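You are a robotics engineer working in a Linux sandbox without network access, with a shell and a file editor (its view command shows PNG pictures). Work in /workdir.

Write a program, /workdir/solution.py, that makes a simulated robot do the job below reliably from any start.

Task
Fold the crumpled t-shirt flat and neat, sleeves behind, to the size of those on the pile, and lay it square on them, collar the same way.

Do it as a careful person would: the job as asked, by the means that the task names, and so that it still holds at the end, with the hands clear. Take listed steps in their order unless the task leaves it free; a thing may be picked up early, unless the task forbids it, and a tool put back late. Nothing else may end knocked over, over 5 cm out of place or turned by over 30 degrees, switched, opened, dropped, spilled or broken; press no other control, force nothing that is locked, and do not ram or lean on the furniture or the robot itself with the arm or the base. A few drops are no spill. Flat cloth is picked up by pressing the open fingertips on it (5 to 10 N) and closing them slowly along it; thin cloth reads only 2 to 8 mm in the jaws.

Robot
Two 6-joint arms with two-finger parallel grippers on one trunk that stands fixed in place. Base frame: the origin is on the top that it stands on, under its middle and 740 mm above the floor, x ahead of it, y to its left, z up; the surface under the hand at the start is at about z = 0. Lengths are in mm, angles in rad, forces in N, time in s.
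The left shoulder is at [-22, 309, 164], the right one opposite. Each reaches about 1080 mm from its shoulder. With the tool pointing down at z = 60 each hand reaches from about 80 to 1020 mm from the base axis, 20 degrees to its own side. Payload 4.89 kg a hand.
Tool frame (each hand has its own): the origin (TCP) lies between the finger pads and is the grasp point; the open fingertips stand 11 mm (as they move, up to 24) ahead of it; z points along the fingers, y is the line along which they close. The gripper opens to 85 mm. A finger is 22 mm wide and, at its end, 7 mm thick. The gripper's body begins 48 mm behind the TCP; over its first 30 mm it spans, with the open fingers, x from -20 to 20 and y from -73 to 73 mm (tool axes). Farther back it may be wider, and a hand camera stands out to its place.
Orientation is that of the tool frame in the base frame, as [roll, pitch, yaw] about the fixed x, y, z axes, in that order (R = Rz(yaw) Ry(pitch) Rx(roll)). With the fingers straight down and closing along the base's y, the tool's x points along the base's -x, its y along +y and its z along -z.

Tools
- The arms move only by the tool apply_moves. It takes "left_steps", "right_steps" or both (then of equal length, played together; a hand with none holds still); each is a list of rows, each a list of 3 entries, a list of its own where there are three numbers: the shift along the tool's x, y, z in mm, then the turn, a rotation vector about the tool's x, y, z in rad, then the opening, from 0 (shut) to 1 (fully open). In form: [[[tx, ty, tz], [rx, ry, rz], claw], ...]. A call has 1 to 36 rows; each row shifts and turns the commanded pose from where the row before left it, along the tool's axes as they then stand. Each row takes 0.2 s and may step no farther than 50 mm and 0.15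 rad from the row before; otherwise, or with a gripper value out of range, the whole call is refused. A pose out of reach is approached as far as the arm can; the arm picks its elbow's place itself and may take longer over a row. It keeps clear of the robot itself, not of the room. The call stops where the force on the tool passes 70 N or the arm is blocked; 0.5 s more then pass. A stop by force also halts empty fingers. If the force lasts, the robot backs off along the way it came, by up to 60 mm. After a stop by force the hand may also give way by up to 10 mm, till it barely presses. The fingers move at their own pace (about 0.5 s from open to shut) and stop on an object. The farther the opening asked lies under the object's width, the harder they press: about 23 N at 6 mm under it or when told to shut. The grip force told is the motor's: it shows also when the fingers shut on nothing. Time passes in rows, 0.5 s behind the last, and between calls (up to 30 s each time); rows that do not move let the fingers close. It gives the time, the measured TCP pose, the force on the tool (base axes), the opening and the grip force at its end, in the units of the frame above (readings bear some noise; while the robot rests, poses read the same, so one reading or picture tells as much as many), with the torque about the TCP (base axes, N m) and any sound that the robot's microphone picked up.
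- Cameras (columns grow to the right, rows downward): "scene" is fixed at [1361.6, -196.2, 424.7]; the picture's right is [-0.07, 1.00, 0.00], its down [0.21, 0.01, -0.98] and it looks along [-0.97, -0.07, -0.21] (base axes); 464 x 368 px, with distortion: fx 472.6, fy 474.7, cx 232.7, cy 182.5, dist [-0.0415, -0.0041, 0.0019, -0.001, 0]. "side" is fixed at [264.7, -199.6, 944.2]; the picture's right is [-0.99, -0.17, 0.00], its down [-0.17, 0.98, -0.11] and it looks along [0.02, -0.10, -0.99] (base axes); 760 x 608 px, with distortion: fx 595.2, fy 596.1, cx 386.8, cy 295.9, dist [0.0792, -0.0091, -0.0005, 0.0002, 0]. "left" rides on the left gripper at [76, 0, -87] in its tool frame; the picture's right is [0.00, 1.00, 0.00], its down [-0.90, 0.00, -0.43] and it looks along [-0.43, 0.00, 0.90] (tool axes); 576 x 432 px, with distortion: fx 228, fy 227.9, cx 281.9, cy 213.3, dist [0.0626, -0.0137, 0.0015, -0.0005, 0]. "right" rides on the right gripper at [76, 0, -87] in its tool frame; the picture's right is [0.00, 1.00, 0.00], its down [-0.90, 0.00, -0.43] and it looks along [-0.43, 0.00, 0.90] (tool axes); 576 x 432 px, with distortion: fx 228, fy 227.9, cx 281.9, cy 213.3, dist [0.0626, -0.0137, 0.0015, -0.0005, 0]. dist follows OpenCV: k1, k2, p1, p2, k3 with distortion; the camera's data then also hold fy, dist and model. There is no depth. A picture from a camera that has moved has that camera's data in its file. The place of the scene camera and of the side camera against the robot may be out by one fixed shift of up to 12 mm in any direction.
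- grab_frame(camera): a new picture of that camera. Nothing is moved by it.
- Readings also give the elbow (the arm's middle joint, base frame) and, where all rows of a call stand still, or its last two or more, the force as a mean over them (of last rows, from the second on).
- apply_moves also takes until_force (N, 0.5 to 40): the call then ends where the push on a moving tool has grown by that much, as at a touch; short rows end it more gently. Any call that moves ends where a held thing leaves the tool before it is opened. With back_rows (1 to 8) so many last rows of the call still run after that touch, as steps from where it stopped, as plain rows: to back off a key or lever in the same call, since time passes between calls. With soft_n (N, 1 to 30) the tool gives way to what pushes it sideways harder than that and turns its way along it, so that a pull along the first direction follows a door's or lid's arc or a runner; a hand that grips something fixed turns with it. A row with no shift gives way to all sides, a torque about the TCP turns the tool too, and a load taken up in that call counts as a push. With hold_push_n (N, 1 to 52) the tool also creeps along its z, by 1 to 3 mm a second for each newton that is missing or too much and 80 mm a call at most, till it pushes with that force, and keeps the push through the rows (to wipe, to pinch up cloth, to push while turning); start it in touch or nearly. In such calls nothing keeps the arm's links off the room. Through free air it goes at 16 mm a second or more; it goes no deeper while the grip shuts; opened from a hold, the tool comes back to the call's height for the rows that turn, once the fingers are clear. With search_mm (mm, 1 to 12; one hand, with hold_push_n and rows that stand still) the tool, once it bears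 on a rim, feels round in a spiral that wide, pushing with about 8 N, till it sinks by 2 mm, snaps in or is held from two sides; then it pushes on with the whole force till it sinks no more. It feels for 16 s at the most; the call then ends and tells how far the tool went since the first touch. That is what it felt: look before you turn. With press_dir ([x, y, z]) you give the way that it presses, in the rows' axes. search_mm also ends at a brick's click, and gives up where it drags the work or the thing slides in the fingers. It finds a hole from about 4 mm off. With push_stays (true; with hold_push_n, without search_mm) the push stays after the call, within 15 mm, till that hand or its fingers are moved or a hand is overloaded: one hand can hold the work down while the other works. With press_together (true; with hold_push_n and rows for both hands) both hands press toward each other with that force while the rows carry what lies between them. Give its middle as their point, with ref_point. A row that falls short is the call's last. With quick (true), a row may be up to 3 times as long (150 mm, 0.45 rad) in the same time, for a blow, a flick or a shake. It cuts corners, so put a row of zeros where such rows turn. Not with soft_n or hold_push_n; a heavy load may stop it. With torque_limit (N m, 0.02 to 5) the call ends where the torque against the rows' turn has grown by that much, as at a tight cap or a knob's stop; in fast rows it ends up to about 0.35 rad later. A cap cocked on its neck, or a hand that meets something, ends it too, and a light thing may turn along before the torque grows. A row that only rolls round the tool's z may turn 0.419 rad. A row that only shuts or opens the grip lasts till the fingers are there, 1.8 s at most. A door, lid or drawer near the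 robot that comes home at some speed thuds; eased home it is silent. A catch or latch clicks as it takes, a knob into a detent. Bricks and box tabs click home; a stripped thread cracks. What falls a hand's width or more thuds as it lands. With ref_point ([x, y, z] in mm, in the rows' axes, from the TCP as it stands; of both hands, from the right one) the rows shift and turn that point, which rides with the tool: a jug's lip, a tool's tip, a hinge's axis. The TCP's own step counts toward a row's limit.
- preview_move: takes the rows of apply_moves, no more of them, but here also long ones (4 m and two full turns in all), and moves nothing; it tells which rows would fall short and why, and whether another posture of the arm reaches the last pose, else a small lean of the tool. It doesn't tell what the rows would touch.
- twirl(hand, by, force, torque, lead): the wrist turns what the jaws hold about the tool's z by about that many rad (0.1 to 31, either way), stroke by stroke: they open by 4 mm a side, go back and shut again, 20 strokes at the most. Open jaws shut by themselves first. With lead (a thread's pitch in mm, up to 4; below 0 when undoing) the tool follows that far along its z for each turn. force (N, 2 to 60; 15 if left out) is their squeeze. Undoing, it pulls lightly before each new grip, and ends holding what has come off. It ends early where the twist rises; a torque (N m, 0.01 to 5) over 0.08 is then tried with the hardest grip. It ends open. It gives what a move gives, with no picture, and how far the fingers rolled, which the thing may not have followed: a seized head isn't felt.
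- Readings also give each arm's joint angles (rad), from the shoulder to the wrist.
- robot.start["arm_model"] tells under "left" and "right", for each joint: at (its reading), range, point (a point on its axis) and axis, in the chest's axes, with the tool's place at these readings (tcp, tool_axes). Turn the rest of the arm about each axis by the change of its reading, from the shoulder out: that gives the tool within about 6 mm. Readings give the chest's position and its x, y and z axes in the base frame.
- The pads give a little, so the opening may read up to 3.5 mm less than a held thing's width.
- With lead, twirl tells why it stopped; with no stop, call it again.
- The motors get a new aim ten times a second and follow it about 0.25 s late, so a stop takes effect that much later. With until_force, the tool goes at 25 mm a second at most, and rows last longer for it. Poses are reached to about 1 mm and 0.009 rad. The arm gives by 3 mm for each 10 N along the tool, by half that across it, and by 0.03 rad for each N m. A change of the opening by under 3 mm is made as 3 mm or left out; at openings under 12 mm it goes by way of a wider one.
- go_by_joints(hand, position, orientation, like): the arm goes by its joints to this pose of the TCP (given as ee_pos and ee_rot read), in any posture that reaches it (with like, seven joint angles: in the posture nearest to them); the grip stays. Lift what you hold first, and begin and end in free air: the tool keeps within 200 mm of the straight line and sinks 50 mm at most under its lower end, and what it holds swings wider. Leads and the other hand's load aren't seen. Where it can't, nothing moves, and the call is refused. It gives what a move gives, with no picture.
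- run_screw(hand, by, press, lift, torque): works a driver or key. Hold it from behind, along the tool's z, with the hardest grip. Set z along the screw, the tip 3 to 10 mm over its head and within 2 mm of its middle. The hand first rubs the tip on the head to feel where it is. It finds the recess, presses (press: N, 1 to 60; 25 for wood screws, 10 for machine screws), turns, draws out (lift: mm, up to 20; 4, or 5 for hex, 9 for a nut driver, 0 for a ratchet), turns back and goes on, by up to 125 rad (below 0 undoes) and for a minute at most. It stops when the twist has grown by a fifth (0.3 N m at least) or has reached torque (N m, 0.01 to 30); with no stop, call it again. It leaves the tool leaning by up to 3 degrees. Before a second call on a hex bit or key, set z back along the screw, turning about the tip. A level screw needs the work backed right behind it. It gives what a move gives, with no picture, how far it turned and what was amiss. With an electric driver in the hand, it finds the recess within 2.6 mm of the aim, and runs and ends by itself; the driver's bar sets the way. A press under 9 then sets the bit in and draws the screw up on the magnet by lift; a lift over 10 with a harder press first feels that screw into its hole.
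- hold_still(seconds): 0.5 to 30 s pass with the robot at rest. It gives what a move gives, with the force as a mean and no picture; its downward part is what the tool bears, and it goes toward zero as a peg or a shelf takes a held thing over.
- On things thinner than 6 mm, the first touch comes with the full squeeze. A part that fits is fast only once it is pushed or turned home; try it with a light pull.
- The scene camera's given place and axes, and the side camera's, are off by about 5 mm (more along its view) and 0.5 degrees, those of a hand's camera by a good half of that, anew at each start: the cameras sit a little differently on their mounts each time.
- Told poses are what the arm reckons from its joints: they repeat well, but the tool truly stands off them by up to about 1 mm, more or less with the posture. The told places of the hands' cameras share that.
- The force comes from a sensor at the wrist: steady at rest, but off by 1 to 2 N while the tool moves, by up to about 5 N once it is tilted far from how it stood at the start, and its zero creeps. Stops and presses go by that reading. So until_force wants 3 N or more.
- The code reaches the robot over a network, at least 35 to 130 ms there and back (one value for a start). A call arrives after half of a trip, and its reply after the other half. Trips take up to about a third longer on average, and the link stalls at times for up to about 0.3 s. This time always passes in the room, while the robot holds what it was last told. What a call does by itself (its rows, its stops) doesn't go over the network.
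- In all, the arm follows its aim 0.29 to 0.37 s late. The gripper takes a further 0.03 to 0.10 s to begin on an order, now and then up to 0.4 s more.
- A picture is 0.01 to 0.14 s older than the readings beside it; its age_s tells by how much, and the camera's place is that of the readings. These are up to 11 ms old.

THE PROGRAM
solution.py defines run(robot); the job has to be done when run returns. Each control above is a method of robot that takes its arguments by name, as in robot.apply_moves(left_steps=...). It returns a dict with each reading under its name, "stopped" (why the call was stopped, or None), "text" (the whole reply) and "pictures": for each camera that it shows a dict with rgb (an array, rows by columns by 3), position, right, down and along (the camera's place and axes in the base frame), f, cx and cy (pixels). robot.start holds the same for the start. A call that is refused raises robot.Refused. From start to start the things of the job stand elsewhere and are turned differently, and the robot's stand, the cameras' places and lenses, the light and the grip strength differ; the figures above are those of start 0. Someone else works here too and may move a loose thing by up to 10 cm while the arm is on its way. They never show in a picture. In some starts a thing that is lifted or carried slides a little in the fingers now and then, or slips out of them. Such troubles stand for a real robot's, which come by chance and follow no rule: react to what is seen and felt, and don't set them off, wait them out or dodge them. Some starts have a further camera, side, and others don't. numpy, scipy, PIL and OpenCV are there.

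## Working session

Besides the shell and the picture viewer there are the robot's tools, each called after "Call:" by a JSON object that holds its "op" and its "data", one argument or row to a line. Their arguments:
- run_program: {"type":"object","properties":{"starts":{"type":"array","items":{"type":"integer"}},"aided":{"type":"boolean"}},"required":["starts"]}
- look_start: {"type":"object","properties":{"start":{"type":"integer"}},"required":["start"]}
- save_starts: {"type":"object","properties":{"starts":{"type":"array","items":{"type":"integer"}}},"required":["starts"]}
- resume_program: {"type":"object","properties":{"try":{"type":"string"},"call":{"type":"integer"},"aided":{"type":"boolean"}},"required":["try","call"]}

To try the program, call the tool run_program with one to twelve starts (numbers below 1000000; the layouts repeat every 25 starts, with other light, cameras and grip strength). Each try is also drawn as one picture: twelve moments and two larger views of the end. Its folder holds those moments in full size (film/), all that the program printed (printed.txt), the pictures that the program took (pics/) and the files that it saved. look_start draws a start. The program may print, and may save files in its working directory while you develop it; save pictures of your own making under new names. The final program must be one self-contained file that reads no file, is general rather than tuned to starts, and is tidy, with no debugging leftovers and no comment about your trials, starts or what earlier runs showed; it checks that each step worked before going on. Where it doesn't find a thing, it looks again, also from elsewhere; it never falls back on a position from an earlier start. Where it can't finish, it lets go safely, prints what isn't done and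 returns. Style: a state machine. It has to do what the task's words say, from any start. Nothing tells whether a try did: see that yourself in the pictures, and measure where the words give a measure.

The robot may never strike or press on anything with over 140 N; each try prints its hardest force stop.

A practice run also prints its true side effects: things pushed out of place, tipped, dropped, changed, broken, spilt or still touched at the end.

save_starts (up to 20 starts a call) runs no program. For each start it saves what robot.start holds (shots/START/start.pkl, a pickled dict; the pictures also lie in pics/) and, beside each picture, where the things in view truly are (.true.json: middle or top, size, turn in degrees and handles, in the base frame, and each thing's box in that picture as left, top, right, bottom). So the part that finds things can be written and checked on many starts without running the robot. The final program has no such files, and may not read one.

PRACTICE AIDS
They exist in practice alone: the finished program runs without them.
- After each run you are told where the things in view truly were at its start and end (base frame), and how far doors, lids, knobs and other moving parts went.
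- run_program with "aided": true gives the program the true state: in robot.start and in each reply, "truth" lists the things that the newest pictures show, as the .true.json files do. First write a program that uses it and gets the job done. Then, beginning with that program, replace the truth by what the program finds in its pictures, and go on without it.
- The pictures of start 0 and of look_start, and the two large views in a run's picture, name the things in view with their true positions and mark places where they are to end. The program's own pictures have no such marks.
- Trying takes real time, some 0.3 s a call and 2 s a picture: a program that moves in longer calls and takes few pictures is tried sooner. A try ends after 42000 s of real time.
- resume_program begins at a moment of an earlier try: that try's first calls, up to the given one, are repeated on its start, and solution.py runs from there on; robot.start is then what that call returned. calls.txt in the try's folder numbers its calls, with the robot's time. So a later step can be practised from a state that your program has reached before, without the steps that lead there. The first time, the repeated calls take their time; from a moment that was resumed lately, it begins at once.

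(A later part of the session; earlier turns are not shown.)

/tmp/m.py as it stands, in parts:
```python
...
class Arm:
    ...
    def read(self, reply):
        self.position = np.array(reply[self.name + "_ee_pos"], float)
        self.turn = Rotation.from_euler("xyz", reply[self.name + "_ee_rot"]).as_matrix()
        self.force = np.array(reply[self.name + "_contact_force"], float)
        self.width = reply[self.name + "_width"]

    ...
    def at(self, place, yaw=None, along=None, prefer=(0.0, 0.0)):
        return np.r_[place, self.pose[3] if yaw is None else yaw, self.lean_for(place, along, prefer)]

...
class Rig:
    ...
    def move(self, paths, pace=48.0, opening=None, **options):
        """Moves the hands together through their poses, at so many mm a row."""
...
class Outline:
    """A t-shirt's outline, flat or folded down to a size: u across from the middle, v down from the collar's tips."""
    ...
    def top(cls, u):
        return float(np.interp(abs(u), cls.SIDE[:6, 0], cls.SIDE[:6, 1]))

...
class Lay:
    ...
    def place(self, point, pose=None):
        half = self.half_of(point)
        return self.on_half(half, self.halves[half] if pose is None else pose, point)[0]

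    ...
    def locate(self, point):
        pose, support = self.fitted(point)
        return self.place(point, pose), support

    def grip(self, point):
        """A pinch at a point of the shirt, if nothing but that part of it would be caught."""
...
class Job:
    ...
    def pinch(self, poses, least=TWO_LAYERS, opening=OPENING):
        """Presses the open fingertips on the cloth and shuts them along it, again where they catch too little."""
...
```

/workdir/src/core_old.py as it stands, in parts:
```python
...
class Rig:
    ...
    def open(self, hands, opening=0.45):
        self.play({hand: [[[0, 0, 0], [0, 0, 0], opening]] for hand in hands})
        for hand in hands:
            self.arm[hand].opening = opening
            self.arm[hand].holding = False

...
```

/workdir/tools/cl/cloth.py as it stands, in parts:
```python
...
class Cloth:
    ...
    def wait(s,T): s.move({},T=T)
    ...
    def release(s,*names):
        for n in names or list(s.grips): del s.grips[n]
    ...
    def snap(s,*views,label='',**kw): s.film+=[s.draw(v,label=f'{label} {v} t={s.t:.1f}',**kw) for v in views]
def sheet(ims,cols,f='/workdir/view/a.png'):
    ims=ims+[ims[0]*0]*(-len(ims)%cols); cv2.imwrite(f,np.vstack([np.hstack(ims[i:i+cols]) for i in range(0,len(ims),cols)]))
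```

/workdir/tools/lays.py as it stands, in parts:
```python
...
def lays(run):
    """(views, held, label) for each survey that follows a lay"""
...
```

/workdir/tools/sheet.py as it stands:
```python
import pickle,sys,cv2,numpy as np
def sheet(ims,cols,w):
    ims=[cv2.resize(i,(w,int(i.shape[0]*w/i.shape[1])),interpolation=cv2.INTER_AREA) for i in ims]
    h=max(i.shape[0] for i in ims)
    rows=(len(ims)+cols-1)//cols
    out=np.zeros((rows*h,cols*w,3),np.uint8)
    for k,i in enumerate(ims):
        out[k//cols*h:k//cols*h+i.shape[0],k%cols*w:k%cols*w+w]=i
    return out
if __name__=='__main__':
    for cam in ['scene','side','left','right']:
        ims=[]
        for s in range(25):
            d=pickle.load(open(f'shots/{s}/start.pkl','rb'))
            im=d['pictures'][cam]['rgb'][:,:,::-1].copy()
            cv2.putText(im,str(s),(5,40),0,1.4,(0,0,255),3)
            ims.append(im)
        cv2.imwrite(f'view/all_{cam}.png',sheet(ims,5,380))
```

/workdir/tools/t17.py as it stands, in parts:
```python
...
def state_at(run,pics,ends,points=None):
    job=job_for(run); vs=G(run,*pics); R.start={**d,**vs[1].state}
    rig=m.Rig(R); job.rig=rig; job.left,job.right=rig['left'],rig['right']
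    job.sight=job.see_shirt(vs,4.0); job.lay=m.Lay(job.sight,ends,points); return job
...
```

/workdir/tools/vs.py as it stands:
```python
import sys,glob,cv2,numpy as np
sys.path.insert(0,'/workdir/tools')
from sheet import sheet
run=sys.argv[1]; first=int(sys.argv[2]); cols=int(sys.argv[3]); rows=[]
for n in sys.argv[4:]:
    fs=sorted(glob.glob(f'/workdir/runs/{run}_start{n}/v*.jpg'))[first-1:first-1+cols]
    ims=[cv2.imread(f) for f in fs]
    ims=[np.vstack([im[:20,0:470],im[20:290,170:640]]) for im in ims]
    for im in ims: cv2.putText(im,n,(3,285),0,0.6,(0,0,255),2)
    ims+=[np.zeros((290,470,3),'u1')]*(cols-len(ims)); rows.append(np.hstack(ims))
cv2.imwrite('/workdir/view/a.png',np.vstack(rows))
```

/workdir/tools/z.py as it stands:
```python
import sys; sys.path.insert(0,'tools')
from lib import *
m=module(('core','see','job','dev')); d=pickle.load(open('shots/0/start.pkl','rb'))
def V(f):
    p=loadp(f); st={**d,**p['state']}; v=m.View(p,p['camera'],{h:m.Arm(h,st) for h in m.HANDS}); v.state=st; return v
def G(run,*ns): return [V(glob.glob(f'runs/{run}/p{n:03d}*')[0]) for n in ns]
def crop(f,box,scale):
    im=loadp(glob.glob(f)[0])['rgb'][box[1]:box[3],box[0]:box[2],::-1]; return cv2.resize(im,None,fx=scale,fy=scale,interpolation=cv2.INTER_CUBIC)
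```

```bash
cd /workdir; cat tools/cl/cloth.py tools/cl/ex.py tools/cl/j1.py
```

```text
# A small cloth model (one sheet standing for the shirt's two plies), mm / s / unit areal mass.
import os; os.environ['OMP_NUM_THREADS']='1'; os.environ['OPENBLAS_NUM_THREADS']='1'
import numpy as np, cv2, math, pickle, copy
import scipy.sparse as sp
from scipy.spatial import Delaunay, cKDTree
from scipy.spatial.transform import Rotation as Rot
SIDE=np.array([(0,17),(45,12),(78,0),(93,18),(206,68),(365,185),(277,307),(236,283),(236,660)],float)
OUT=np.r_[SIDE,SIDE[:0:-1]*[-1,1]]
def top(u): return float(np.interp(abs(u),SIDE[:6,0],SIDE[:6,1]))
G=9810.
def cross(a,b):
    return np.stack([a[:,1]*b[:,2]-a[:,2]*b[:,1],a[:,2]*b[:,0]-a[:,0]*b[:,2],a[:,0]*b[:,1]-a[:,1]*b[:,0]],1)
def dot(a,b): return np.einsum('ij,ij->i',a,b)
def mesh(h,seed=0):
    poly=OUT.astype(np.float32); n=round(236/h); du=236/n; dv=660/round(660/h)
    pts=[]
    for a,b in zip(OUT,np.roll(OUT,-1,0)):
        L=np.linalg.norm(b-a)
        if abs(a[0])==236 and a[0]==b[0]:
            pts+= [a]+[(a[0],v) for v in np.arange(660-dv,283+0.55*dv,-dv)]
        elif a[1]==660 and b[1]==660: pts+=list(np.linspace(a,b,2*n+1)[:-1])
        else: pts+=list(np.linspace(a,b,max(1,round(L/h))+1)[:-1])
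    for u in np.arange(-20,21)*du:
        for v in np.arange(660,0,-dv):
            if cv2.pointPolygonTest(poly,(float(u),float(v)),True)>0.62*h: pts.append((u,v))
    P=np.array(pts,float); rng=np.random.default_rng(seed)
    T=Delaunay(P+rng.normal(0,0.01,P.shape)).simplices
    e1,e2=P[T[:,1]]-P[T[:,0]],P[T[:,2]]-P[T[:,0]]; A=(e1[:,0]*e2[:,1]-e1[:,1]*e2[:,0])/2
    T[A<0]=T[A<0][:,::-1]
    ok=np.array([cv2.pointPolygonTest(poly,tuple(map(float,c)),True)>1 for c in P[T].mean(1)])&(np.abs(A)>20)
    return P,T[ok],np.abs(A[ok])
class Cloth:
    def __init__(s,h=21.5,Lg=14.,th=4.,mu=0.7,mut=0.5,Y=6e8,diag=0.35,drag=3.0,seed=0):
        s.uv,s.T,A=mesh(h,seed); N=s.N=len(s.uv); s.th,s.mu,s.mut,s.drag,s.h=th,mu,mut,drag,h
        s.m=np.bincount(s.T.ravel(),np.repeat(A/3,3),N); s.w=s.m.copy(); s.m=np.maximum(s.m,0.8*h*h)
        ed={}
        for t,(a,b,c) in enumerate(s.T):
            for i,j,k in((a,b,c),(b,c,a),(c,a,b)): ed.setdefault((min(i,j),max(i,j)),[]).append((i,j,k,t))
        E=np.array(list(ed)); s.E=E; n=len(E)
        s.D=sp.csr_matrix((np.tile([1.,-1.],n),E.ravel(),np.arange(0,2*n+1,2)),(n,N)); s.Dt=s.D.T.tocsr()
        d=s.uv[E[:,0]]-s.uv[E[:,1]]; s.L=np.linalg.norm(d,axis=1)
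        s.k=Y*np.where((np.abs(d).min(1)>0.6*h)&(s.L>1.25*h),diag,1.0)
        H=[(v[0][0],v[0][1],v[0][2],v[1][2],A[v[0][3]]+A[v[1][3]]) for v in ed.values() if len(v)==2]
        s.H=np.array([x[:4] for x in H]); l=np.linalg.norm(s.uv[s.H[:,0]]-s.uv[s.H[:,1]],axis=1)
        s.kb=G*Lg**3*l*l/np.array([x[4] for x in H]); s.ang=np.zeros(len(H))
        nh=len(H); s.S=sp.csr_matrix((np.ones(4*nh),(s.H.T.ravel(),np.arange(4*nh))),(N,4*nh))
        s.cuv=s.uv[s.T].mean(1); s.v=np.zeros((N,3)); s.x=np.zeros((N,3)); s.dt=4.5e-4; s.t=0
        s.grips={}; s.boxes=[]; s.edge=550.; s.keys=np.zeros(0,int); s.slip=np.zeros((0,3)); s.sign=np.zeros(0); s.gs=np.zeros((N,3)); s.n=0
        s.film=[]
    def place(s,origin,heading,face_up=True):
        """collar tips' middle at origin, v along heading; u>0 is the wearer's left"""
        a=np.array([math.cos(heading),math.sin(heading)]); b=np.array([-a[1],a[0]])*(1 if face_up else -1)
        s.x=np.c_[np.array(origin)+s.uv[:,1:]*a+s.uv[:,:1]*b,np.full(s.N,s.th/2)]; s.v[:]=0
    def bend(s):
        x=s.x; x0,x1,x2,x3=(x[s.H[:,k]] for k in range(4)); e=x1-x0; a=x2-x0; b=x3-x0
        n1=cross(e,a); n2=cross(b,e); l2=dot(e,e); l=np.sqrt(l2)
        th=np.arctan2(dot(cross(n1,n2),e)/l,dot(n1,n2)); th=s.ang+(th-s.ang+np.pi)%(2*np.pi)-np.pi; s.ang=th
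        tq=s.kb*(th+np.sign(th)*12*np.maximum(np.abs(th)-2.9,0))*l
        f2=n1*(tq/np.maximum(dot(n1,n1),1e4))[:,None]; f3=n2*(tq/np.maximum(dot(n2,n2),1e4))[:,None]
        f1=-(f2*(dot(a,e)/l2)[:,None]+f3*(dot(b,e)/l2)[:,None])
        return s.S@np.concatenate([-f1-f2-f3,f1,f2,f3])
    def broad(s):
        c=s.x[s.T].mean(1); m=cKDTree(s.x).sparse_distance_matrix(cKDTree(c),s.h*0.8+13,output_type='ndarray')
        i,t=m['i'],m['j']; ok=np.linalg.norm(s.uv[i]-s.cuv[t],axis=1)>1.25*s.h; i,t=i[ok],t[ok]
        w,d,n=s.closest(i,t); ok=np.sqrt(dot(d,d))<s.th+11; s.ci,s.ct=i[ok],t[ok]
    def closest(s,i,t):
        X=s.x[s.T]; e1=X[:,1]-X[:,0]; e2=X[:,2]-X[:,0]; n=cross(e1,e2); nn=dot(n,n)+1e-9
        g1=cross(e2,n)/nn[:,None]; g2=cross(n,e1)/nn[:,None]; n/=np.sqrt(nn)[:,None]
        r=s.x[i]-X[t,0]; b1=dot(r,g1[t]); b2=dot(r,g2[t]); w=np.maximum(np.c_[1-b1-b2,b1,b2],0); w/=w.sum(1)[:,None]
        return w,r-e1[t]*w[:,1:2]-e2[t]*w[:,2:3],n[t]
    def narrow(s):
        i,t=s.ci,s.ct; w,d,n=s.closest(i,t); dn=dot(d,n); side2=dot(d,d)-dn*dn
        ok=(np.abs(dn)<s.th+3)&(side2<9); i,t,w,n,dn=i[ok],t[ok],w[ok],n[ok],dn[ok]
        keys=i*100000+t; o=np.argsort(keys); keys,i,t,w,n,dn=keys[o],i[o],t[o],w[o],n[o],dn[o]
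        sign=np.sign(dn); slip=np.zeros((len(i),3))
        if len(s.keys):
            p=np.minimum(np.searchsorted(s.keys,keys),len(s.keys)-1); hit=s.keys[p]==keys
            slip[hit]=s.slip[p[hit]]; hit&=np.abs(dn)<s.th; sign[hit]=s.sign[p[hit]]
        s.keys,s.slip,s.sign,s.cn=keys,slip,sign,n*sign[:,None]; k=len(i)
        s.C=sp.csr_matrix((np.c_[np.ones(k),-w].ravel(),np.c_[i,s.T[t]].ravel(),np.arange(0,4*k+1,4)),(k,s.N)); s.Ct=s.C.T.tocsr()
        load=np.bincount(np.c_[i,s.T[t]].ravel(),np.c_[np.ones(k),w].ravel(),s.N)
        s.kc=s.m[i]*6e5/np.maximum(1,np.maximum(load[i],(load[s.T[t]]*w).sum(1))/2.5)
        s.off=s.C@s.x; s.off=dot(s.off,s.cn)-dn*sign
        # ground: table with a rounded front edge, and boxes with rounded rims
        x=s.x; R=8.; dx=np.maximum(x[:,0]-(s.edge-R),0); dz=np.maximum(x[:,2]+R,0); r=np.hypot(dx,dz)+1e-9
        dist=np.where(x[:,2]<-60,99,r-R); nrm=np.c_[dx/r,0*r,dz/r]; s.gmu=np.full(s.N,s.mut)
        for x0,x1,y0,y1,z in s.boxes:
            R=14.; q=np.c_[x[:,0]-np.clip(x[:,0],x0+R,x1-R),x[:,1]-np.clip(x[:,1],y0+R,y1-R),np.maximum(x[:,2]-z+R,0)]
            r=np.sqrt(dot(q,q))+1e-9; b=(r-R<dist); dist=np.where(b,r-R,dist); nrm[b]=(q/r[:,None])[b]; s.gmu[b]=s.mu
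        s.gn=nrm; s.g0=dot(x,nrm)-dist+s.th/2
    def rub(s,slip,v,n,fn,k,mu):
        slip+=v*s.dt; slip-=n*dot(slip,n)[:,None]; f=np.sqrt(dot(slip,slip))*k+1e-9
        slip*=np.minimum(1,mu*fn/f)[:,None]; return n*fn[:,None]-slip*k[:,None]
    def step(s,targets):
        if s.n%40==0: s.broad()
        if s.n%8==0: s.narrow()
        if s.n%3==0: s.fb=s.bend(); s.fb[:,2]-=G*s.w
        s.n+=1; x,v,dt=s.x,s.v,s.dt
        d=s.D@x; l=np.sqrt(dot(d,d)); e=l-s.L; dv=s.D@v
        f=s.fb-s.Dt@(d*(s.k*np.where(e<0,0.25*e,e)/l)[:,None]+dv*4e3)
        if len(s.keys):
            cv=s.C@v; pen=s.th-(dot(s.C@x,s.cn)-s.off); fn=np.maximum(s.kc*(np.minimum(pen,4)-6e-4*dot(cv,s.cn)),0)*(pen>0)
            f+=s.Ct@s.rub(s.slip,cv,s.cn,fn,s.kc*0.5,s.mu)
        kg=s.m*1e6; pen=s.g0-dot(x,s.gn); fn=np.maximum(kg*(np.minimum(pen,4)-6e-4*dot(v,s.gn)),0)*(pen>0)
        f+=s.rub(s.gs,v,s.gn,fn,kg*0.5,s.gmu)
        v+=f*(dt/s.m)[:,None]; v*=1-s.drag*dt
        for ids,goal in targets: v[ids]=(goal-x[ids])/dt*0.3
        x+=v*dt; s.t+=dt
    def pinch(s,name,place,ridge,opening=36.,layers=9):
        """ridge: heading of the ridge. The hand's place is its fingertips' height (z=0 on the table)."""
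        R=Rot.from_euler('z',ridge).as_matrix(); q=(s.x-[*place[:2],0])@R
        ids=np.where((np.abs(q[:,0])<s.h*0.6)&(np.abs(q[:,1])<opening/2+s.h*0.25))[0]
        ids=ids[np.argsort(-s.x[ids,2])]; groups=[]
        for i in ids:
            for g in groups:
                if np.linalg.norm(s.uv[g]-s.uv[i],axis=1).min()<1.5*s.h: g.append(i); break
            else: groups.append([i])
        groups.sort(key=lambda g:-s.x[g,2].mean()); groups=groups[:layers]; ids=[]; loc=[]
        z=float(s.x[groups[0],2].mean())
        for k,g in enumerate(groups):
            half=s.th/2+s.th*(len(groups)-1-k)
            for i in g:
                b=q[i,1]; ids.append(i); loc.append((q[i,0],np.sign(b)*min(abs(b),half),opening/2-max(abs(b)-half,0)-s.th*k-4))
        s.grips[name]=dict(ids=np.array(ids),loc=np.array(loc),start=s.x[ids].copy(),t0=s.t,pose=np.array([*place[:2],z,ridge,0,0.]))
        return [s.uv[g].mean(0).round().tolist() for g in groups]
    def goal(s,g):
        p=g['pose']; R=(Rot.from_rotvec([p[5],-p[4],0])*Rot.from_euler('z',p[3])).as_matrix()
        a=min(1,(s.t-g['t0'])/0.6); return g['start']*(1-a)+a*(p[:3]+g['loc']@R.T)
    def wait(s,T): s.move({},T=T)
    def move(s,poses,speed=220.,T=None):
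        a={n:s.grips[n]['pose'].copy() for n in poses}
        b={n:np.r_[p,a[n][len(p):]] for n,p in poses.items()}
        if T is None: T=max(0.1,max(np.linalg.norm((b[n]-a[n])[:3]) for n in a)/speed)
        k=max(1,round(T/s.dt/20))
        for j in range(k):
            g0={n:s.goal(g) for n,g in s.grips.items()}
            for n in a: s.grips[n]['pose']=a[n]+(b[n]-a[n])*(j+1)/k
            s.t+=20*s.dt; g1={n:s.goal(g) for n,g in s.grips.items()}; s.t-=20*s.dt
            for i in range(20): s.step([(s.grips[n]['ids'],g0[n]+(g1[n]-g0[n])*(i+1)/20) for n in g0])
        assert np.isfinite(s.x).all()
    def release(s,*names):
        for n in names or list(s.grips): del s.grips[n]
    def at(s,u,v):
        i=np.argsort(np.linalg.norm(s.uv-[u,v],axis=1))[:3]; w=1/(np.linalg.norm(s.uv[i]-[u,v],axis=1)+1); return (s.x[i]*w[:,None]).sum(0)/w.sum()
    def draw(s,view='top',size=420,span=760,centre=None,label=''):
        R={'top':[[0,-1,0],[-1,0,0],[0,0,1]],'under':[[0,-1,0],[-1,0,0],[0,0,-1]],'front':[[0,1,0],[0,0,-1],[1,0,0]],'side':[[1,0,0],[0,0,-1],[0,-1,0]]}[view]
        R=np.array(R,float); c=(s.x.min(0)+s.x.max(0))/2 if centre is None else np.array(centre); k=size/span
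        pr=lambda p:((np.asarray(p,float)-c)@R.T)*k+size/2
        P=pr(s.x); im=np.full((size,size,3),235,'u1'); zb=np.full((size,size),-1e9)
        X=s.x[s.T]; n=cross(X[:,1]-X[:,0],X[:,2]-X[:,0]); n/=np.linalg.norm(n,axis=1)[:,None]+1e-9; f=n@R[2]
        lit=0.45+0.55*np.abs(n@(R.T@[0.45,-0.35,0.82]))
        for t,(a,b,d) in enumerate(P[s.T]):
            lo=np.maximum(np.floor(np.minimum(np.minimum(a,b),d)[:2]).astype(int),0); hi=np.minimum(np.ceil(np.maximum(np.maximum(a,b),d)[:2]).astype(int)+1,size)
            den=(b[0]-a[0])*(d[1]-a[1])-(d[0]-a[0])*(b[1]-a[1])
            if abs(den)<1e-6 or (hi<=lo).any(): continue
            yy,xx=np.mgrid[lo[1]:hi[1],lo[0]:hi[0]]; w1=((xx-a[0])*(d[1]-a[1])-(d[0]-a[0])*(yy-a[1]))/den; w2=((b[0]-a[0])*(yy-a[1])-(xx-a[0])*(b[1]-a[1]))/den
            z=a[2]+w1*(b[2]-a[2])+w2*(d[2]-a[2]); m=(w1>=0)&(w2>=0)&(w1+w2<=1)&(z>zb[yy,xx])
            u,v=s.cuv[t]; col=np.array((230,150,90) if f[t]<0 else (150,200,150),float)
            if abs(u)>236 or(abs(u)>206 and v<283): col=col*[0.8,0.8,1.5]
            if math.hypot(u,v)<90: col=col*0.7
            zb[yy[m],xx[m]]=z[m]; im[yy[m],xx[m]]=np.clip(col*lit[t],0,255)
        e=np.zeros_like(zb,bool); e[1:]|=np.abs(zb[1:]-zb[:-1])>2.5; e[:,1:]|=np.abs(zb[:,1:]-zb[:,:-1])>2.5; im[e]=im[e]//2
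        for x0,x1,y0,y1,z in s.boxes:
            for zz in(0,z): cv2.polylines(im,[pr([(x0,y0,zz),(x1,y0,zz),(x1,y1,zz),(x0,y1,zz)])[:,:2].astype(np.int32)],True,(0,128,255),1)
        cv2.line(im,*[tuple(pr(p)[:2].astype(int).tolist()) for p in(((s.edge,-900,0),(s.edge,600,0)) if view!='side' else((0,0,0),(s.edge,0,0)))],(90,90,90),1)
        for g in s.grips.values(): cv2.circle(im,tuple(pr(g['pose'][:3])[:2].astype(int).tolist()),4,(0,0,255),1)
        cv2.putText(im,label,(3,13),0,0.42,(0,0,200),1); return im
    def snap(s,*views,label='',**kw): s.film+=[s.draw(v,label=f'{label} {v} t={s.t:.1f}',**kw) for v in views]
def sheet(ims,cols,f='/workdir/view/a.png'):
    ims=ims+[ims[0]*0]*(-len(ims)%cols); cv2.imwrite(f,np.vstack([np.hstack(ims[i:i+cols]) for i in range(0,len(ims),cols)]))
from cloth import *
import sys,time
from multiprocessing import Pool
Q=math.pi/2
PILE=(165,528,294-141,294+141,38)
def zlay(c,top=560,path=((440,520),(400,480),(165,270),(300,150),(470,18)),snap=False):
    c.pinch('L',c.at(-143,639),Q); c.pinch('R',c.at(-143,61),Q); c.wait(0.7)
    yl,yr=c.grips['L']['pose'][1]+4,c.grips['R']['pose'][1]-4
    mv=lambda x,z,sp=220: c.move({'L':(x,yl,z),'R':(x,yr,z)},sp)
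    mv(path[0][0]+30,top,400); c.wait(0.6)
    for x,z in path:
        mv(x,z)
        if snap: c.snap('side')
    c.release(); c.wait(0.5)
def strip_report(c):
    out=[]
    for v in (70,200,360,500,650):
        on=np.abs(c.uv[:,1]-v)<14; x=c.x[on,0]; out.append(f'v{v}: {x.min():.0f}..{x.max():.0f} w{np.ptp(x):.0f} mid{c.at(0,v)[0]-(x.min()+x.max())/2:+.0f}')
    return ' | '.join(out)
def report(c):
    x=c.x; up=(c.uv[:,1]<362)&(np.abs(c.uv[:,0])<165); out=[]
    for a in (225,300,400,490):
        on=np.abs(x[:,0]-a)<18; y=x[on,1]-294; yu=x[on&up,1]-294
        out.append(f'x{a}: {y.min():.0f}..{y.max():.0f} (top {yu.min():.0f}..{yu.max():.0f})' if len(yu) else f'x{a}: -')
    return ' | '.join(out)+f' | x {x[:,0].min():.0f}..{x[:,0].max():.0f} N {c.at(0,17).round()} zmax {x[:,2].max():.0f} zmin {x[:,2].min():.0f}'
def tlay(c,u,opening=56,v=366,path=((175,400),(185,375),(250,310),(420,150),(505,70)),layers=9,snap=True):
    a,b=c.at(u,v),c.at(-u,v); print(c.pinch('L',a,0,opening,layers),c.pinch('R',b,0,opening,layers)); c.wait(0.7)
    hs=np.linalg.norm((a-b)[:2])/2+2; m=(a+b)/2
    def mv(x,y,z,t,sp=220):
        d=np.array([math.cos(t),math.sin(t)])*hs; c.move({'L':(x+d[0],y+d[1],z,t-math.pi),'R':(x-d[0],y-d[1],z,t-math.pi)},sp)
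    mv(m[0],m[1],440,math.pi,300)
    for k in range(1,5): mv(m[0]+(path[0][0]-m[0])*k/4,m[1]+(294-m[1])*k/4,440,math.pi-Q*k/4,250)
    c.wait(0.7)
    if snap: c.snap('front','side',label=f'u{u}',span=600)
    for x,z in path: mv(x,294,z,Q,170)
    c.release(); c.wait(0.6)
    if snap: c.snap('top','under',label=f'u{u}',span=520,centre=(346,294,40))
def crosslay(c,u=215,v=362,opening=40,snap=True,path=((635,430),(615,40),(260,22),(185,14))):
    """face up, hem toward -x; hang by the cross fold, drag in over the edge"""
    a,b=c.at(-u,v),c.at(u,v); c.pinch('L',a,Q,opening); c.pinch('R',b,Q,opening); c.wait(0.7)
    yl,yr=a[1]+4,b[1]-4
    mv=lambda x,z,sp=260: c.move({'L':(x,yl,z),'R':(x,yr,z)},sp)
    mv(a[0]+100,300,350); mv(*path[0],350); c.edge=550; c.wait(0.5)
    if snap: c.snap('front','side')
    for x,z in path[1:]: mv(x,z)
    c.release(); c.wait(0.5)
    if snap: c.snap('top','under')
def jlay(c,u=-143,v1=85,v2=341,opening=56,path=((190,540),(230,500),(470,310),(330,190),(172,62)),xs=None,snap=True,label=''):
    a,b=c.at(u,v1),c.at(u,v2); b[1]=a[1]; t0=math.atan2(*(a-b)[1::-1]); print(c.pinch('L',a,t0,opening),c.pinch('R',b,t0,opening)); c.wait(0.7)
    hs=np.linalg.norm((a-b)[:2])/2+3; m=(a+b)/2; xm=165+(v1+v2)/2
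    def mv(x,y,z,t,sp=220):
        d=np.array([math.cos(t),math.sin(t)])*hs; c.move({'L':(x+d[0],y+d[1],z,t),'R':(x-d[0],y-d[1],z,t)},sp)
    mv(m[0],m[1]-100,300,t0,350); mv(m[0],m[1]-50,580,t0,350)
    for k in range(1,7): mv(m[0]+(xm-m[0])*k/6,m[1]-50+(path[0][0]-m[1]+50)*k/6,580,t0+(math.pi-t0)*k/6,250)
    c.wait(0.7)
    if snap: c.snap('side',label=label,span=700)
    for k,(y,z) in enumerate(path):
        mv(xm,y,z,math.pi,190)
        if snap and k in(2,3): c.snap('front',label=label,span=700)
    c.release(); c.wait(0.6)
    if snap: c.snap('top','under','front',label=label,span=520,centre=(346,294,40))
from ex import *
c=Cloth(); c.edge=2000; c.place((790,-110),math.pi); crosslay(c); print(c.x.min(0),c.x.max(0),c.at(-143,660),c.at(0,0)); c.boxes=[PILE]
pickle.dump(c,open('/tmp/dbl.pkl','wb')); film=c.film; c.film=[]
jlay(c); print(report(c)); sheet(film+c.film,4)
```

```bash
cd /workdir; cp src/job.py src/job_Z.py; cp src/see.py src/see_Z.py; cat tools/lib.py; cat tools/t17.py | head -40; for r in runs/020_* runs/021_*; do echo -n "$r "; grep 'draw_out.*push' $r/log.txt | head -1 | sed 's/F\[[^]]*\]//g' | cut -c1-100; done; head -30 runs/021_start50/log.txt | cut -c1-170
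```

```text
import sys,pickle,glob,cv2,re,types,time,numpy as np
sys.path.insert(0,'/workdir/tools')
from sheet import sheet
def module(parts=('core','see','job')):
    m=types.ModuleType('m'); exec(compile(''.join(open(f'/workdir/src/{p}.py').read() for p in parts),'/tmp/m.py','exec'),m.__dict__)
    open('/tmp/m.py','w').write(''.join(open(f'/workdir/src/{p}.py').read() for p in parts)); return m
def loadp(f):
    p=pickle.load(open(f,'rb'))
    if 'png' in p: p['rgb']=cv2.imdecode(p['png'],1)
    return p
def loadview(f,mod):
    p=loadp(f); st=p['state']
    arms={h:mod.Arm(h,st) for h in mod.HANDS}
    v=mod.View(p,p['camera'],arms); v.state=st; v.arms=arms
    return v
def top(plan,marks=(),scale=1.0,label='',box=(0,620,-900,250),gain=1.0,im=None):
    im=np.clip(plan.colour*[215,208,190]*gain,0,255).astype('u1') if im is None else im
    i0,i1=[int((x-plan.LOW[0])/2) for x in box[:2]]; j0,j1=[int((y-plan.LOW[1])/2) for y in box[2:]]
    im=im[i0:i1,j0:j1][::-1,::-1,::-1].copy()
    im=cv2.resize(im,None,fx=scale,fy=scale,interpolation=cv2.INTER_AREA if scale<1 else cv2.INTER_CUBIC)
    def px(p): return (int(((box[3]-p[1])/2-0.5)*scale),int(((box[1]-p[0])/2-0.5)*scale))
    for x in range(-300,1000,100):
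        for y in range(-1100,800,100): cv2.circle(im,px((x,y)),1,(0,0,255),-1)
        cv2.putText(im,str(x),(2,px((x,0))[1]+3),0,0.33,(0,200,255),1)
    for y in range(-1100,800,100): cv2.putText(im,str(y),(px((0,y))[0]-12,im.shape[0]-3),0,0.33,(0,200,255),1)
    for m in marks:
        if isinstance(m[0],str):
            c=m[2] if len(m)>2 else (0,255,255)
            cv2.circle(im,px(m[1]),3,c,1); cv2.putText(im,m[0],(px(m[1])[0]+4,px(m[1])[1]-3),0,0.4,c,1)
        else:
            cv2.polylines(im,[np.array([px(q) for q in m[0]])],True,m[1],1)
    cv2.putText(im,label,(30,14),0,0.5,(255,0,255),1)
    return im
def truthmarks(st):
    t=[t for t in (st.get('truth') or []) if 'neck' in t]
    if not t: return []
    return [(n,c) for n,c in zip(['HR','HL','SL','SR','N'],t[0]['own_corners']+[t[0]['neck']])]
def laymarks(m,lay):
    O=m.FLAT.corners; O=np.concatenate([np.linspace(a,b,20) for a,b in zip(O,np.roll(O,-1,0))])
    return [([lay.place(p) for p in O],(0,255,0))]
exec(open('tools/lays.py').read())
import sys
def state_at(run,pics,ends,points=None):
    job=job_for(run); vs=G(run,*pics); R.start={**d,**vs[1].state}
    rig=m.Rig(R); job.rig=rig; job.left,job.right=rig['left'],rig['right']
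    job.sight=job.see_shirt(vs,4.0); job.lay=m.Lay(job.sight,ends,points); return job
if __name__=='__main__':
  for n in sys.argv[2:]:
    run=f'{sys.argv[1]}_start{n}'; pics,ends,lab=lays(run)[0]; job=state_at(run,pics,ends); lay=job.lay
    print(n,lab,round(lay.misfit,2))
    for side in (1,-1):
        tops=[(u,m.Outline.top(u)+21) for u in (143,121,103,175,205,250,300)]
        hems=[(u,639) for u in (216,200,180,143,113)]+[(216,v) for v in (600,560,520)]
        for nm,pts in (('top',tops),('hem',hems)):
            print('  ',side,nm,[(int(u),int(v),g.place.round().astype(int).tolist(),g.half,round(g.cost)) for u,v in pts for g in [lay.grip(np.array([side*u,v]))] if g])
    print('   ends',[(g.point.round().tolist(),g.place.round().tolist()) for g in lay.end_grips()])
runs/020_start38 #13 [  147] t=18.6 draw_out n=9 push L[232 6 28] w3.6  R[430 -619 330] w85.3  
runs/020_start39 #13 [  374] t=24.4 draw_out n=9 push L[316 -2 29] w6.8  R[430 -619 330] w85.1  
runs/020_start40 #13 [  362] t=24.9 draw_out n=9 push L[334 -11 29] w7.1  R[430 -620 330] w85.3  
runs/020_start41 #13 [  372] t=25.5 draw_out n=9 push L[314 5 28] w6.6  R[430 -620 330] w85.0  
runs/020_start42 #13 [  214] t=20.6 draw_out n=9 push L[226 -20 28] w3.2  R[430 -619 330] w85.3  
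runs/020_start43 #13 [  180] t=19.2 draw_out n=9 push L[326 54 29] w4.0  R[430 -620 330] w85.3  
runs/020_start44 #13 [  218] t=21.6 draw_out n=9 push L[295 -33 29] w3.7  R[430 -620 330] w85.2  
runs/020_start45 #13 [  158] t=19.7 draw_out n=9 push L[334 -77 28] w4.0  R[430 -620 330] w85.2  
runs/020_start46 #13 [  364] t=24.6 draw_out n=9 push L[314 -13 29] w5.7  R[431 -620 331] w85.3  
runs/020_start47 #13 [  225] t=19.8 draw_out n=9 push L[348 -30 28] w4.0  R[430 -620 330] w85.3  
runs/020_start48 #13 [  212] t=22.3 draw_out n=9 push L[304 -16 30] w4.0  R[430 -620 330] w85.2  
runs/020_start49 #13 [  178] t=19.6 draw_out n=9 push L[207 -0 28] w4.0  R[430 -621 330] w85.2  
runs/021_start50 #13 [  321] t=20.9 draw_out n=9 push L[342 -8 29] w3.2  R[430 -620 330] w85.1  
runs/021_start51 #13 [  581] t=24.1 draw_out n=9 push L[302 42 29] w4.8  R[430 -620 330] w85.2  
runs/021_start52 #13 [  295] t=18.5 draw_out n=9 push L[225 -22 29] w3.2  R[430 -619 330] w85.1  
runs/021_start53 #13 [  677] t=24.9 draw_out n=9 push L[261 39 29] w6.8  R[431 -620 330] w85.3  
runs/021_start54 #13 [  368] t=20.2 draw_out n=9 push L[192 -29 28] w4.1  R[430 -620 330] w85.3  
runs/021_start55 #13 [  370] t=22.4 draw_out n=9 push L[345 8 30] w4.0  R[431 -620 330] w85.2  
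runs/021_start56 #13 [  357] t=20.8 draw_out n=9 push L[324 -12 29] w4.1  R[430 -620 330] w85.3  
runs/021_start58 #13 [  351] t=20.5 draw_out n=9 push L[292 43 28] w3.5  R[430 -620 329] w85.1  
runs/021_start59 #13 [  623] t=25.0 draw_out n=9 push L[314 -79 29] w7.8  R[430 -619 330] w85.2  
runs/021_start60 #13 [  679] t=25.5 draw_out n=9 push L[302 -8 29] w8.0  R[430 -620 330] w85.2  
runs/021_start61 #13 [  354] t=21.9 draw_out n=9 push L[243 -48 28] w4.0  R[430 -620 329] w85.2  
runs/021_start62 #13 [  610] t=23.4 draw_out n=9 push L[345 16 29] w7.6  R[430 -620 330] w85.3  
Tue Dec 29 16:05:24 2026
layout 0 0.4 45.0 46.0
-- find_pile at call 0
#1 [    6] t=2.4 find_pile n=4  L[301 -80 560] w85.1 F[-0.4 0.0 0.1] R[330 -580 560] w85.1 F[0.3 0.1 0.0] 
#2 pic 1 left find_pile ([[358, -182, 36], [266, -102, 38], [250, -196, 35], [386, -224, 43], [216, -293, 35]], 0.3)
#3 pic 2 right find_pile ([[358, -182, 36], [266, -102, 38], [250, -196, 35], [386, -224, 43], [216, -293, 35]], 0.3)
#4 [   16] t=4.8 find_pile n=6  L[402 274 131] w85.1 F[-0.4 0.0 0.5] R[330 -580 560] w85.1 F[0.1 0.1 0.2] 
#5 [   28] t=9.0 find_pile n=9  L[402 274 50] w85.1 F[-0.1 0.0 0.3] R[330 -580 560] w85.1 F[-0.2 0.1 0.4] STOP stopped in row 7 (left hand): the force on the tool changed
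#6 [   35] t=11.1 find_pile n=7  L[381 284 530] w85.1 F[0.1 0.1 -0.1] R[330 -580 560] w85.1 F[-0.2 0.4 0.3] 
#7 pic 3 left find_pile ([[358, -182, 36], [266, -102, 38], [250, -196, 35], [386, -224, 43], [216, -293, 35]], 0.3)
   pile [[351. 294.]] 0.4 276 361 top 38.9 edge 550.0
-- survey at call 7
#8 [   42] t=13.0 survey n=4  L[299 -81 560] w85.1 F[0.1 -0.2 0.2] R[330 -580 560] w85.1 F[-0.2 0.1 0.4] 
#9 pic 4 left survey ([[358, -182, 36], [266, -102, 38], [250, -196, 35], [386, -224, 43], [216, -293, 35]], 0.3)
#10 pic 5 right survey ([[358, -182, 36], [266, -102, 38], [250, -196, 35], [386, -224, 43], [216, -293, 35]], 0.3)
   1 t=13.0 survey>draw_out
-- draw_out at call 10
#11 [   53] t=15.8 draw_out n=4  L[341 -8 301] w85.1 F[0.1 0.0 0.4] R[430 -620 330] w85.1 F[0.3 -0.3 0.4] 
#12 [  102] t=18.2 draw_out n=8  L[341 -7 30] w35.6 F[-0.1 -0.1 1.6] R[430 -620 330] w85.1 F[0.1 -0.1 0.5] 
#13 [  321] t=20.9 draw_out n=9 push L[342 -8 29] w3.2 F[-0.3 0.5 7.7] R[430 -620 330] w85.1 F[0.4 -0.1 0.2] 
-- lay_rope at call 13
#14 [  510] t=24.0 lay_rope n=12  L[440 -199 859] w3.2 F[-1.8 -0.2 0.4] R[430 -620 330] w85.1 F[-0.4 0.0 0.2] 
#15 [  626] t=26.7 lay_rope n=10  L[315 80 418] w3.2 F[-0.1 0.0 0.0] R[380 -470 500] w85.1 F[0.4 -0.2 0.5] 
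-- take_tail at call 15
#16 pic 6 right take_tail ([[321, -51, 38], [244, 92, 275], [262, 120, 34], [357, -89, 1], [396, 105, 2]], 0.14)
#17 [  773] t=29.6 take_tail n=10  L[315 80 418] w3.2 F[-0.1 0.2 -0.2] R[343 -95 30] w35.6 F[0.0 -0.5 0.4] 
#18 [ 1119] t=37.7 take_tail n=9 push L[315 80 418] w3.2 F[-0.1 0.0 -0.1] R[344 -94 27] w6.9 F[0.2 -1.1 8.8] 
   2 t=37.7 take_tail>spread
-- spread at call 18
#19 [ 1297] t=41.0 spread n=12  L[606 -102 567] w3.2 F[-0.8 -0.8 0.4] R[604 -598 568] w4.4 F[0.0 0.8 -0.3] 
```

```bash
cd /workdir; python3 tools/vs.py 021 1 3 50 51 52 53 && echo ok
```

```text
ok
```

View /workdir/view/a.png

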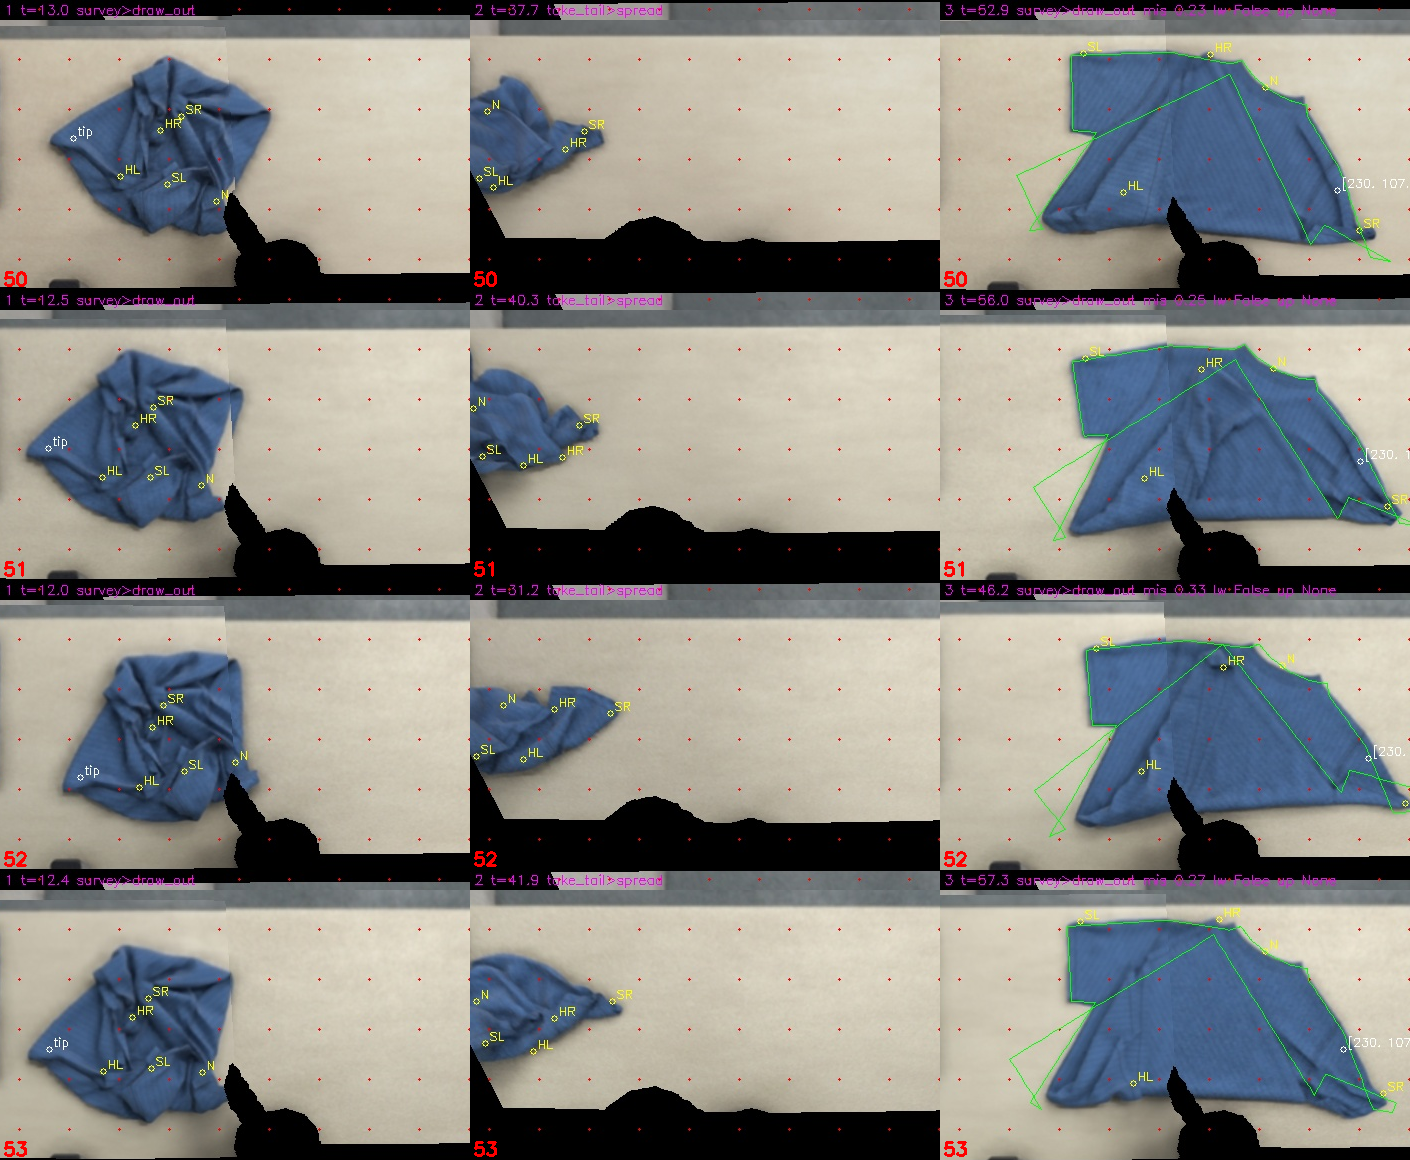

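```bash
cd /workdir; cat tools/lays.py; cat > tools/t23.py <<'E'
exec(open('tools/t17.py').read().split("if __name__")[0])
for run in sorted(glob.glob('runs/02[01]_*')):
    run=run[5:]
    try: pics,ends,lab=lays(run)[0]
    except Exception as e: print(run,e); continue
    job=state_at(run,pics,ends); lay=job.lay
    out=[]
    for side in (1,-1):
        tops=[(u,m.Outline.top(u)+21) for u in (143,175,205,230,260,300)]
        out.append([(int(u),round(g.cost)) for u,v in tops for g in [lay.grip(np.array([side*u,v]))] if g])
    g=[lay.locate(np.array([s*230,107.]))[0].round() for s in(1,-1)]
    print(run,round(lay.misfit,2),*out,*g)
E
python3 tools/t23.py
```

```text
exec(open('tools/z.py').read())
import os,re,math
def lays(run):
    """(views, held, label) for each survey that follows a lay"""
    L=open(f'runs/{run}/log.txt').read().split('\n'); out=[]; ends=None; pics=[]
    for l in L:
        g=re.search(r'spread n=\d+ +L\[(\S+) (\S+) (\S+)\] w(\S+) .*R\[(\S+) (\S+) (\S+)\] w(\S+)',l)
        if g and float(g[3])<45 and float(g[4])<20 and ends is None: ends=np.array([[g[1],g[2]],[g[5],g[6]]],float)
        g=re.search(r'pic (\d+) \w+ survey',l)
        if g: pics.append(int(g[1]))
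        if 'survey>' in l:
            if ends is not None: out.append((pics[-2:],ends,l.strip()))
            ends=None; pics=[]
    return out
class R: start={**d}
def job_for(run):
    vs=G(run,1,2); R.start={**d,**vs[1].state}; job=m.Job(R); p=m.Plan(vs,0.0); job.edge=p.front_edge(); job.pile_patch=job.folded_patches(p)[0]
    q=m.Packet.__new__(m.Packet); q.frame=m.Frame((163,294),(1,0)); q.width,q.length=279.,363.; job.pile=q; job.pile_top=38.
    return job
def draw(job,lay,label,mk=()):
    O=m.FLAT.corners; O=np.concatenate([np.linspace(a,b,20) for a,b in zip(O,np.roll(O,-1,0))])
    im=m.dev_top(job.sight.plan,[([lay.place(p) for p in O],(0,255,0)),*mk],label,box=(40,600,-860,140))
    for p in job.sight.border[::4]: cv2.circle(im,(int((140-p[1])/2-.5),int((600-p[0])/2-.5)),1,(0,0,255),-1)
    return im
020_start38 0.33 [(143, 0), (175, 0), (205, 1)] [(205, 0), (230, 0), (260, 0), (300, 0)] [ 238. -689.] [ 482. -293.]
020_start39 0.27 [(143, 0), (175, 0), (205, 0), (230, 0), (260, 2)] [(143, 0), (175, 0), (205, 0), (230, 0), (260, 0), (300, 0)] [ 221. -658.] [ 480. -279.]
020_start40 0.29 [(143, 0), (175, 0), (205, 0), (230, 0), (260, 0), (300, 2)] [(143, 0), (175, 0), (205, 0), (230, 0), (260, 0), (300, 0)] [ 248. -673.] [ 498. -282.]
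020_start41 0.42 [(143, 0), (175, 0), (205, 14)] [(175, 20), (205, 0), (230, 0), (260, 0), (300, 0)] [ 207. -631.] [ 475. -279.]
020_start42 0.28 [(143, 0), (175, 0), (205, 0), (230, 0), (260, 13)] [(143, 8), (175, 0), (205, 0), (230, 0), (260, 0), (300, 0)] [ 230. -667.] [ 484. -293.]
020_start43 0.33 [(143, 0), (175, 0), (205, 0), (230, 0), (260, 3)] [(143, 0), (175, 0), (205, 0), (230, 0), (260, 0), (300, 0)] [ 265. -702.] [ 483. -283.]
020_start44 0.29 [(143, 0), (175, 0), (205, 0), (230, 0), (260, 0), (300, 5)] [(143, 0), (175, 0), (205, 0), (230, 0), (260, 0), (300, 0)] [ 259. -675.] [ 493. -272.]
020_start45 0.28 [(143, 0), (175, 0), (205, 0), (230, 0), (260, 1)] [(143, 0), (175, 0), (205, 0), (230, 0), (260, 0), (300, 0)] [ 238. -686.] [ 484. -294.]
020_start46 0.27 [(143, 0), (175, 0), (205, 0), (230, 0), (260, 1)] [(143, 0), (175, 0), (205, 0), (230, 0), (260, 0), (300, 0)] [ 251. -732.] [ 498. -336.]
020_start47 0.26 [(143, 0), (175, 0), (205, 0), (230, 0), (260, 0)] [(143, 0), (175, 0), (205, 0), (230, 0), (260, 0), (300, 0)] [ 238. -660.] [ 491. -284.]
020_start48 0.27 [(143, 0), (175, 0), (205, 0), (230, 0), (260, 7)] [(143, 0), (175, 0), (205, 0), (230, 0), (260, 0), (300, 0)] [ 234. -675.] [ 489. -300.]
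020_start49 0.32 [(143, 0), (175, 0), (205, 0), (230, 1), (260, 28)] [(143, 20), (175, 0), (205, 0), (230, 0), (260, 0), (300, 0)] [ 237. -696.] [ 479. -298.]
021_start50 0.22 [(143, 0), (175, 0), (205, 0), (230, 0), (260, 0)] [(143, 0), (175, 0), (205, 0), (230, 0), (260, 0), (300, 0)] [ 238. -655.] [ 495. -276.]
021_start51 0.26 [(143, 0), (175, 0), (205, 0), (230, 0), (260, 2)] [(143, 0), (175, 0), (205, 0), (230, 0), (260, 0), (300, 0)] [ 276. -701.] [ 483. -284.]
021_start52 0.34 [(143, 0), (175, 0), (205, 0), (230, 1)] [(175, 0), (205, 0), (230, 0), (260, 0), (300, 0)] [ 259. -720.] [ 479. -304.]
021_start53 0.27 [(143, 0), (175, 0), (205, 0), (230, 0), (260, 1)] [(143, 0), (175, 0), (205, 0), (230, 0), (260, 0), (300, 0)] [ 260. -667.] [ 498. -272.]
021_start54 0.36 [(143, 0), (175, 0), (205, 0), (230, 0), (260, 25)] [(143, 20), (175, 0), (205, 0), (230, 0), (260, 0), (300, 0)] [ 240. -705.] [ 481. -293.]
021_start55 0.28 [(143, 0), (175, 0), (205, 0), (230, 0), (260, 19)] [(143, 7), (175, 0), (205, 0), (230, 0), (260, 0), (300, 0)] [ 263. -690.] [ 486. -281.]
021_start56 0.27 [(143, 0), (175, 0), (205, 0), (230, 0), (260, 2)] [(143, 0), (175, 0), (205, 0), (230, 0), (260, 0), (300, 0)] [ 243. -686.] [ 487. -290.]
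021_start58 0.29 [(143, 0), (175, 0), (205, 0), (230, 0), (260, 2)] [(175, 15), (205, 0), (230, 0), (260, 0), (300, 0)] [ 246. -679.] [ 482. -282.]
021_start59 0.37 [(143, 0), (175, 0), (205, 0), (230, 0), (260, 2)] [(143, 0), (175, 0), (205, 0), (230, 0), (260, 0), (300, 0)] [ 238. -695.] [ 472. -271.]
021_start60 0.26 [(143, 0), (175, 0), (205, 0), (230, 0), (260, 13)] [(143, 0), (175, 0), (205, 0), (230, 0), (260, 0), (300, 0)] [ 227. -680.] [ 485. -319.]
021_start61 0.3 [(143, 0), (175, 0), (205, 0), (230, 9)] [(205, 6), (230, 0), (260, 0), (300, 0)] [ 239. -666.] [ 482. -287.]
021_start62 0.37 [(143, 0), (175, 2), (205, 21)] [(175, 10), (205, 0), (230, 0), (260, 0), (300, 0)] [ 248. -726.] [ 475. -311.]
```

```bash
cd /workdir/tools/cl; cat > n1.py <<'E'
from ex import *
def two(c,a,b,ridge,opening,grow=4):
    c.pinch('L',a,ridge,opening); c.pinch('R',b,ridge,opening); c.wait(0.7)
    hs=np.linalg.norm((a-b)[:2])/2+grow
    return lambda x,y,z,sp=300: c.move({'L':(x,y+hs,z),'R':(x,y-hs,z)},sp)
def job(k):
    c=Cloth(Lg=(14,11)[k],mut=(0.5,0.42)[k]); c.place((520,-200),math.pi,True)
    mv=two(c,c.at(-205,89),c.at(205,89),Q,36)
    mv(480,-200,260); mv(605,-200,550,375); c.wait(0.8); mv(635,-200,470,350); c.snap('front',label='shoulders')
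    mv(610,-200,230,350); mv(400,-200,230,260); mv(265,-200,375,260); c.snap('side'); mv(225,-200,50); c.release(); c.wait(0.6); c.snap('top')
    print(k,'hem',c.at(-236,660).round(),c.at(0,660).round(),c.at(236,660).round())
    mv=two(c,c.at(-215,639),c.at(215,639),Q,36)
    mv(500,-180,260); mv(605,-130,550,375); c.wait(0.8); mv(635,-130,470,350); c.snap('front',label='hem'); mv(615,-130,50,350); mv(250,-130,18,260); mv(165,-130,11,120); c.release(); c.wait(1); c.snap('top')
    print(k,'hem',c.at(-236,660).round(),c.at(0,660).round(),c.at(236,660).round(),c.at(0,362).round())
    mv=two(c,c.at(-215,362),c.at(215,362),Q,40)
    mv(500,-160,260); mv(620,-250,430,375); c.wait(0.8); c.snap('front',label='cross'); mv(615,-250,50,350); mv(275,-250,18,260); mv(185,-250,11,120); c.release(); c.wait(1); c.snap('top','under')
    print(k,c.x.min(0).round(),c.x.max(0).round(),c.at(-143,660).round(),c.at(0,17).round())
    f=c.film; c.film=[]; pickle.dump(c,open(f'/tmp/dbl{k}.pkl','wb')); return f
t=time.time(); sheet(sum(Pool(2).map(job,[0,1]),[]),4); print(time.time()-t)
E
python3 n1.py
```

```text
0 hem [553.  36. -97.] [ 553. -198.  -98.] [ 553. -434.  -97.]
0 hem [312.  57.   7.] [ 222. -128.   22.] [ 322. -283.   26.] [ 477. -125.   11.]
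0 [ 162. -544.    2.] [516.  35.  47.] [433. -98.  16.] [ 499. -241.    2.]
1 hem [553.  37. -77.] [ 553. -198.  -78.] [ 552. -434.  -77.]
1 hem [  698.    68. -1349.] [  740.  -119. -1354.] [  686.  -269. -1352.] [  518.  -131. -1538.]
1 [ 144. -511.    2.] [440.  26.  62.] [ 420. -107.   27.] [ 382. -263.    2.]
47.933650493621826
```

```bash
cd /workdir/tools/cl; sed -i 's/mv(400,-200,230,260); mv(265,-200,375,260); c.snap(.side.); mv(225,-200,50)/mv(330,-200,200,260); mv(195,-200,390,260); c.snap("side"); mv(215,-200,60)/' n1.py; python3 n1.py
```

```text
0 hem [538.  32.   2.] [ 534. -203.    2.] [ 528. -439.    2.]
0 hem [507.   4.  14.] [ 537. -117.   29.] [ 518. -288.   56.] [ 543. -129.    2.]
0 [ 115. -490.    1.] [387. -11.  78.] [ 144. -156.   61.] [ 343. -254.   48.]
1 hem [523.  38.   2.] [ 525. -196.    2.] [ 525. -433.    2.]
1 hem [353.  94.   6.] [ 373. -139.    6.] [ 392. -374.    8.] [ 552. -119.  -83.]
1 [  96. -526.    1.] [340.  71.  69.] [ 325. -143.    2.] [ 131. -233.   14.]
49.555176734924316
```

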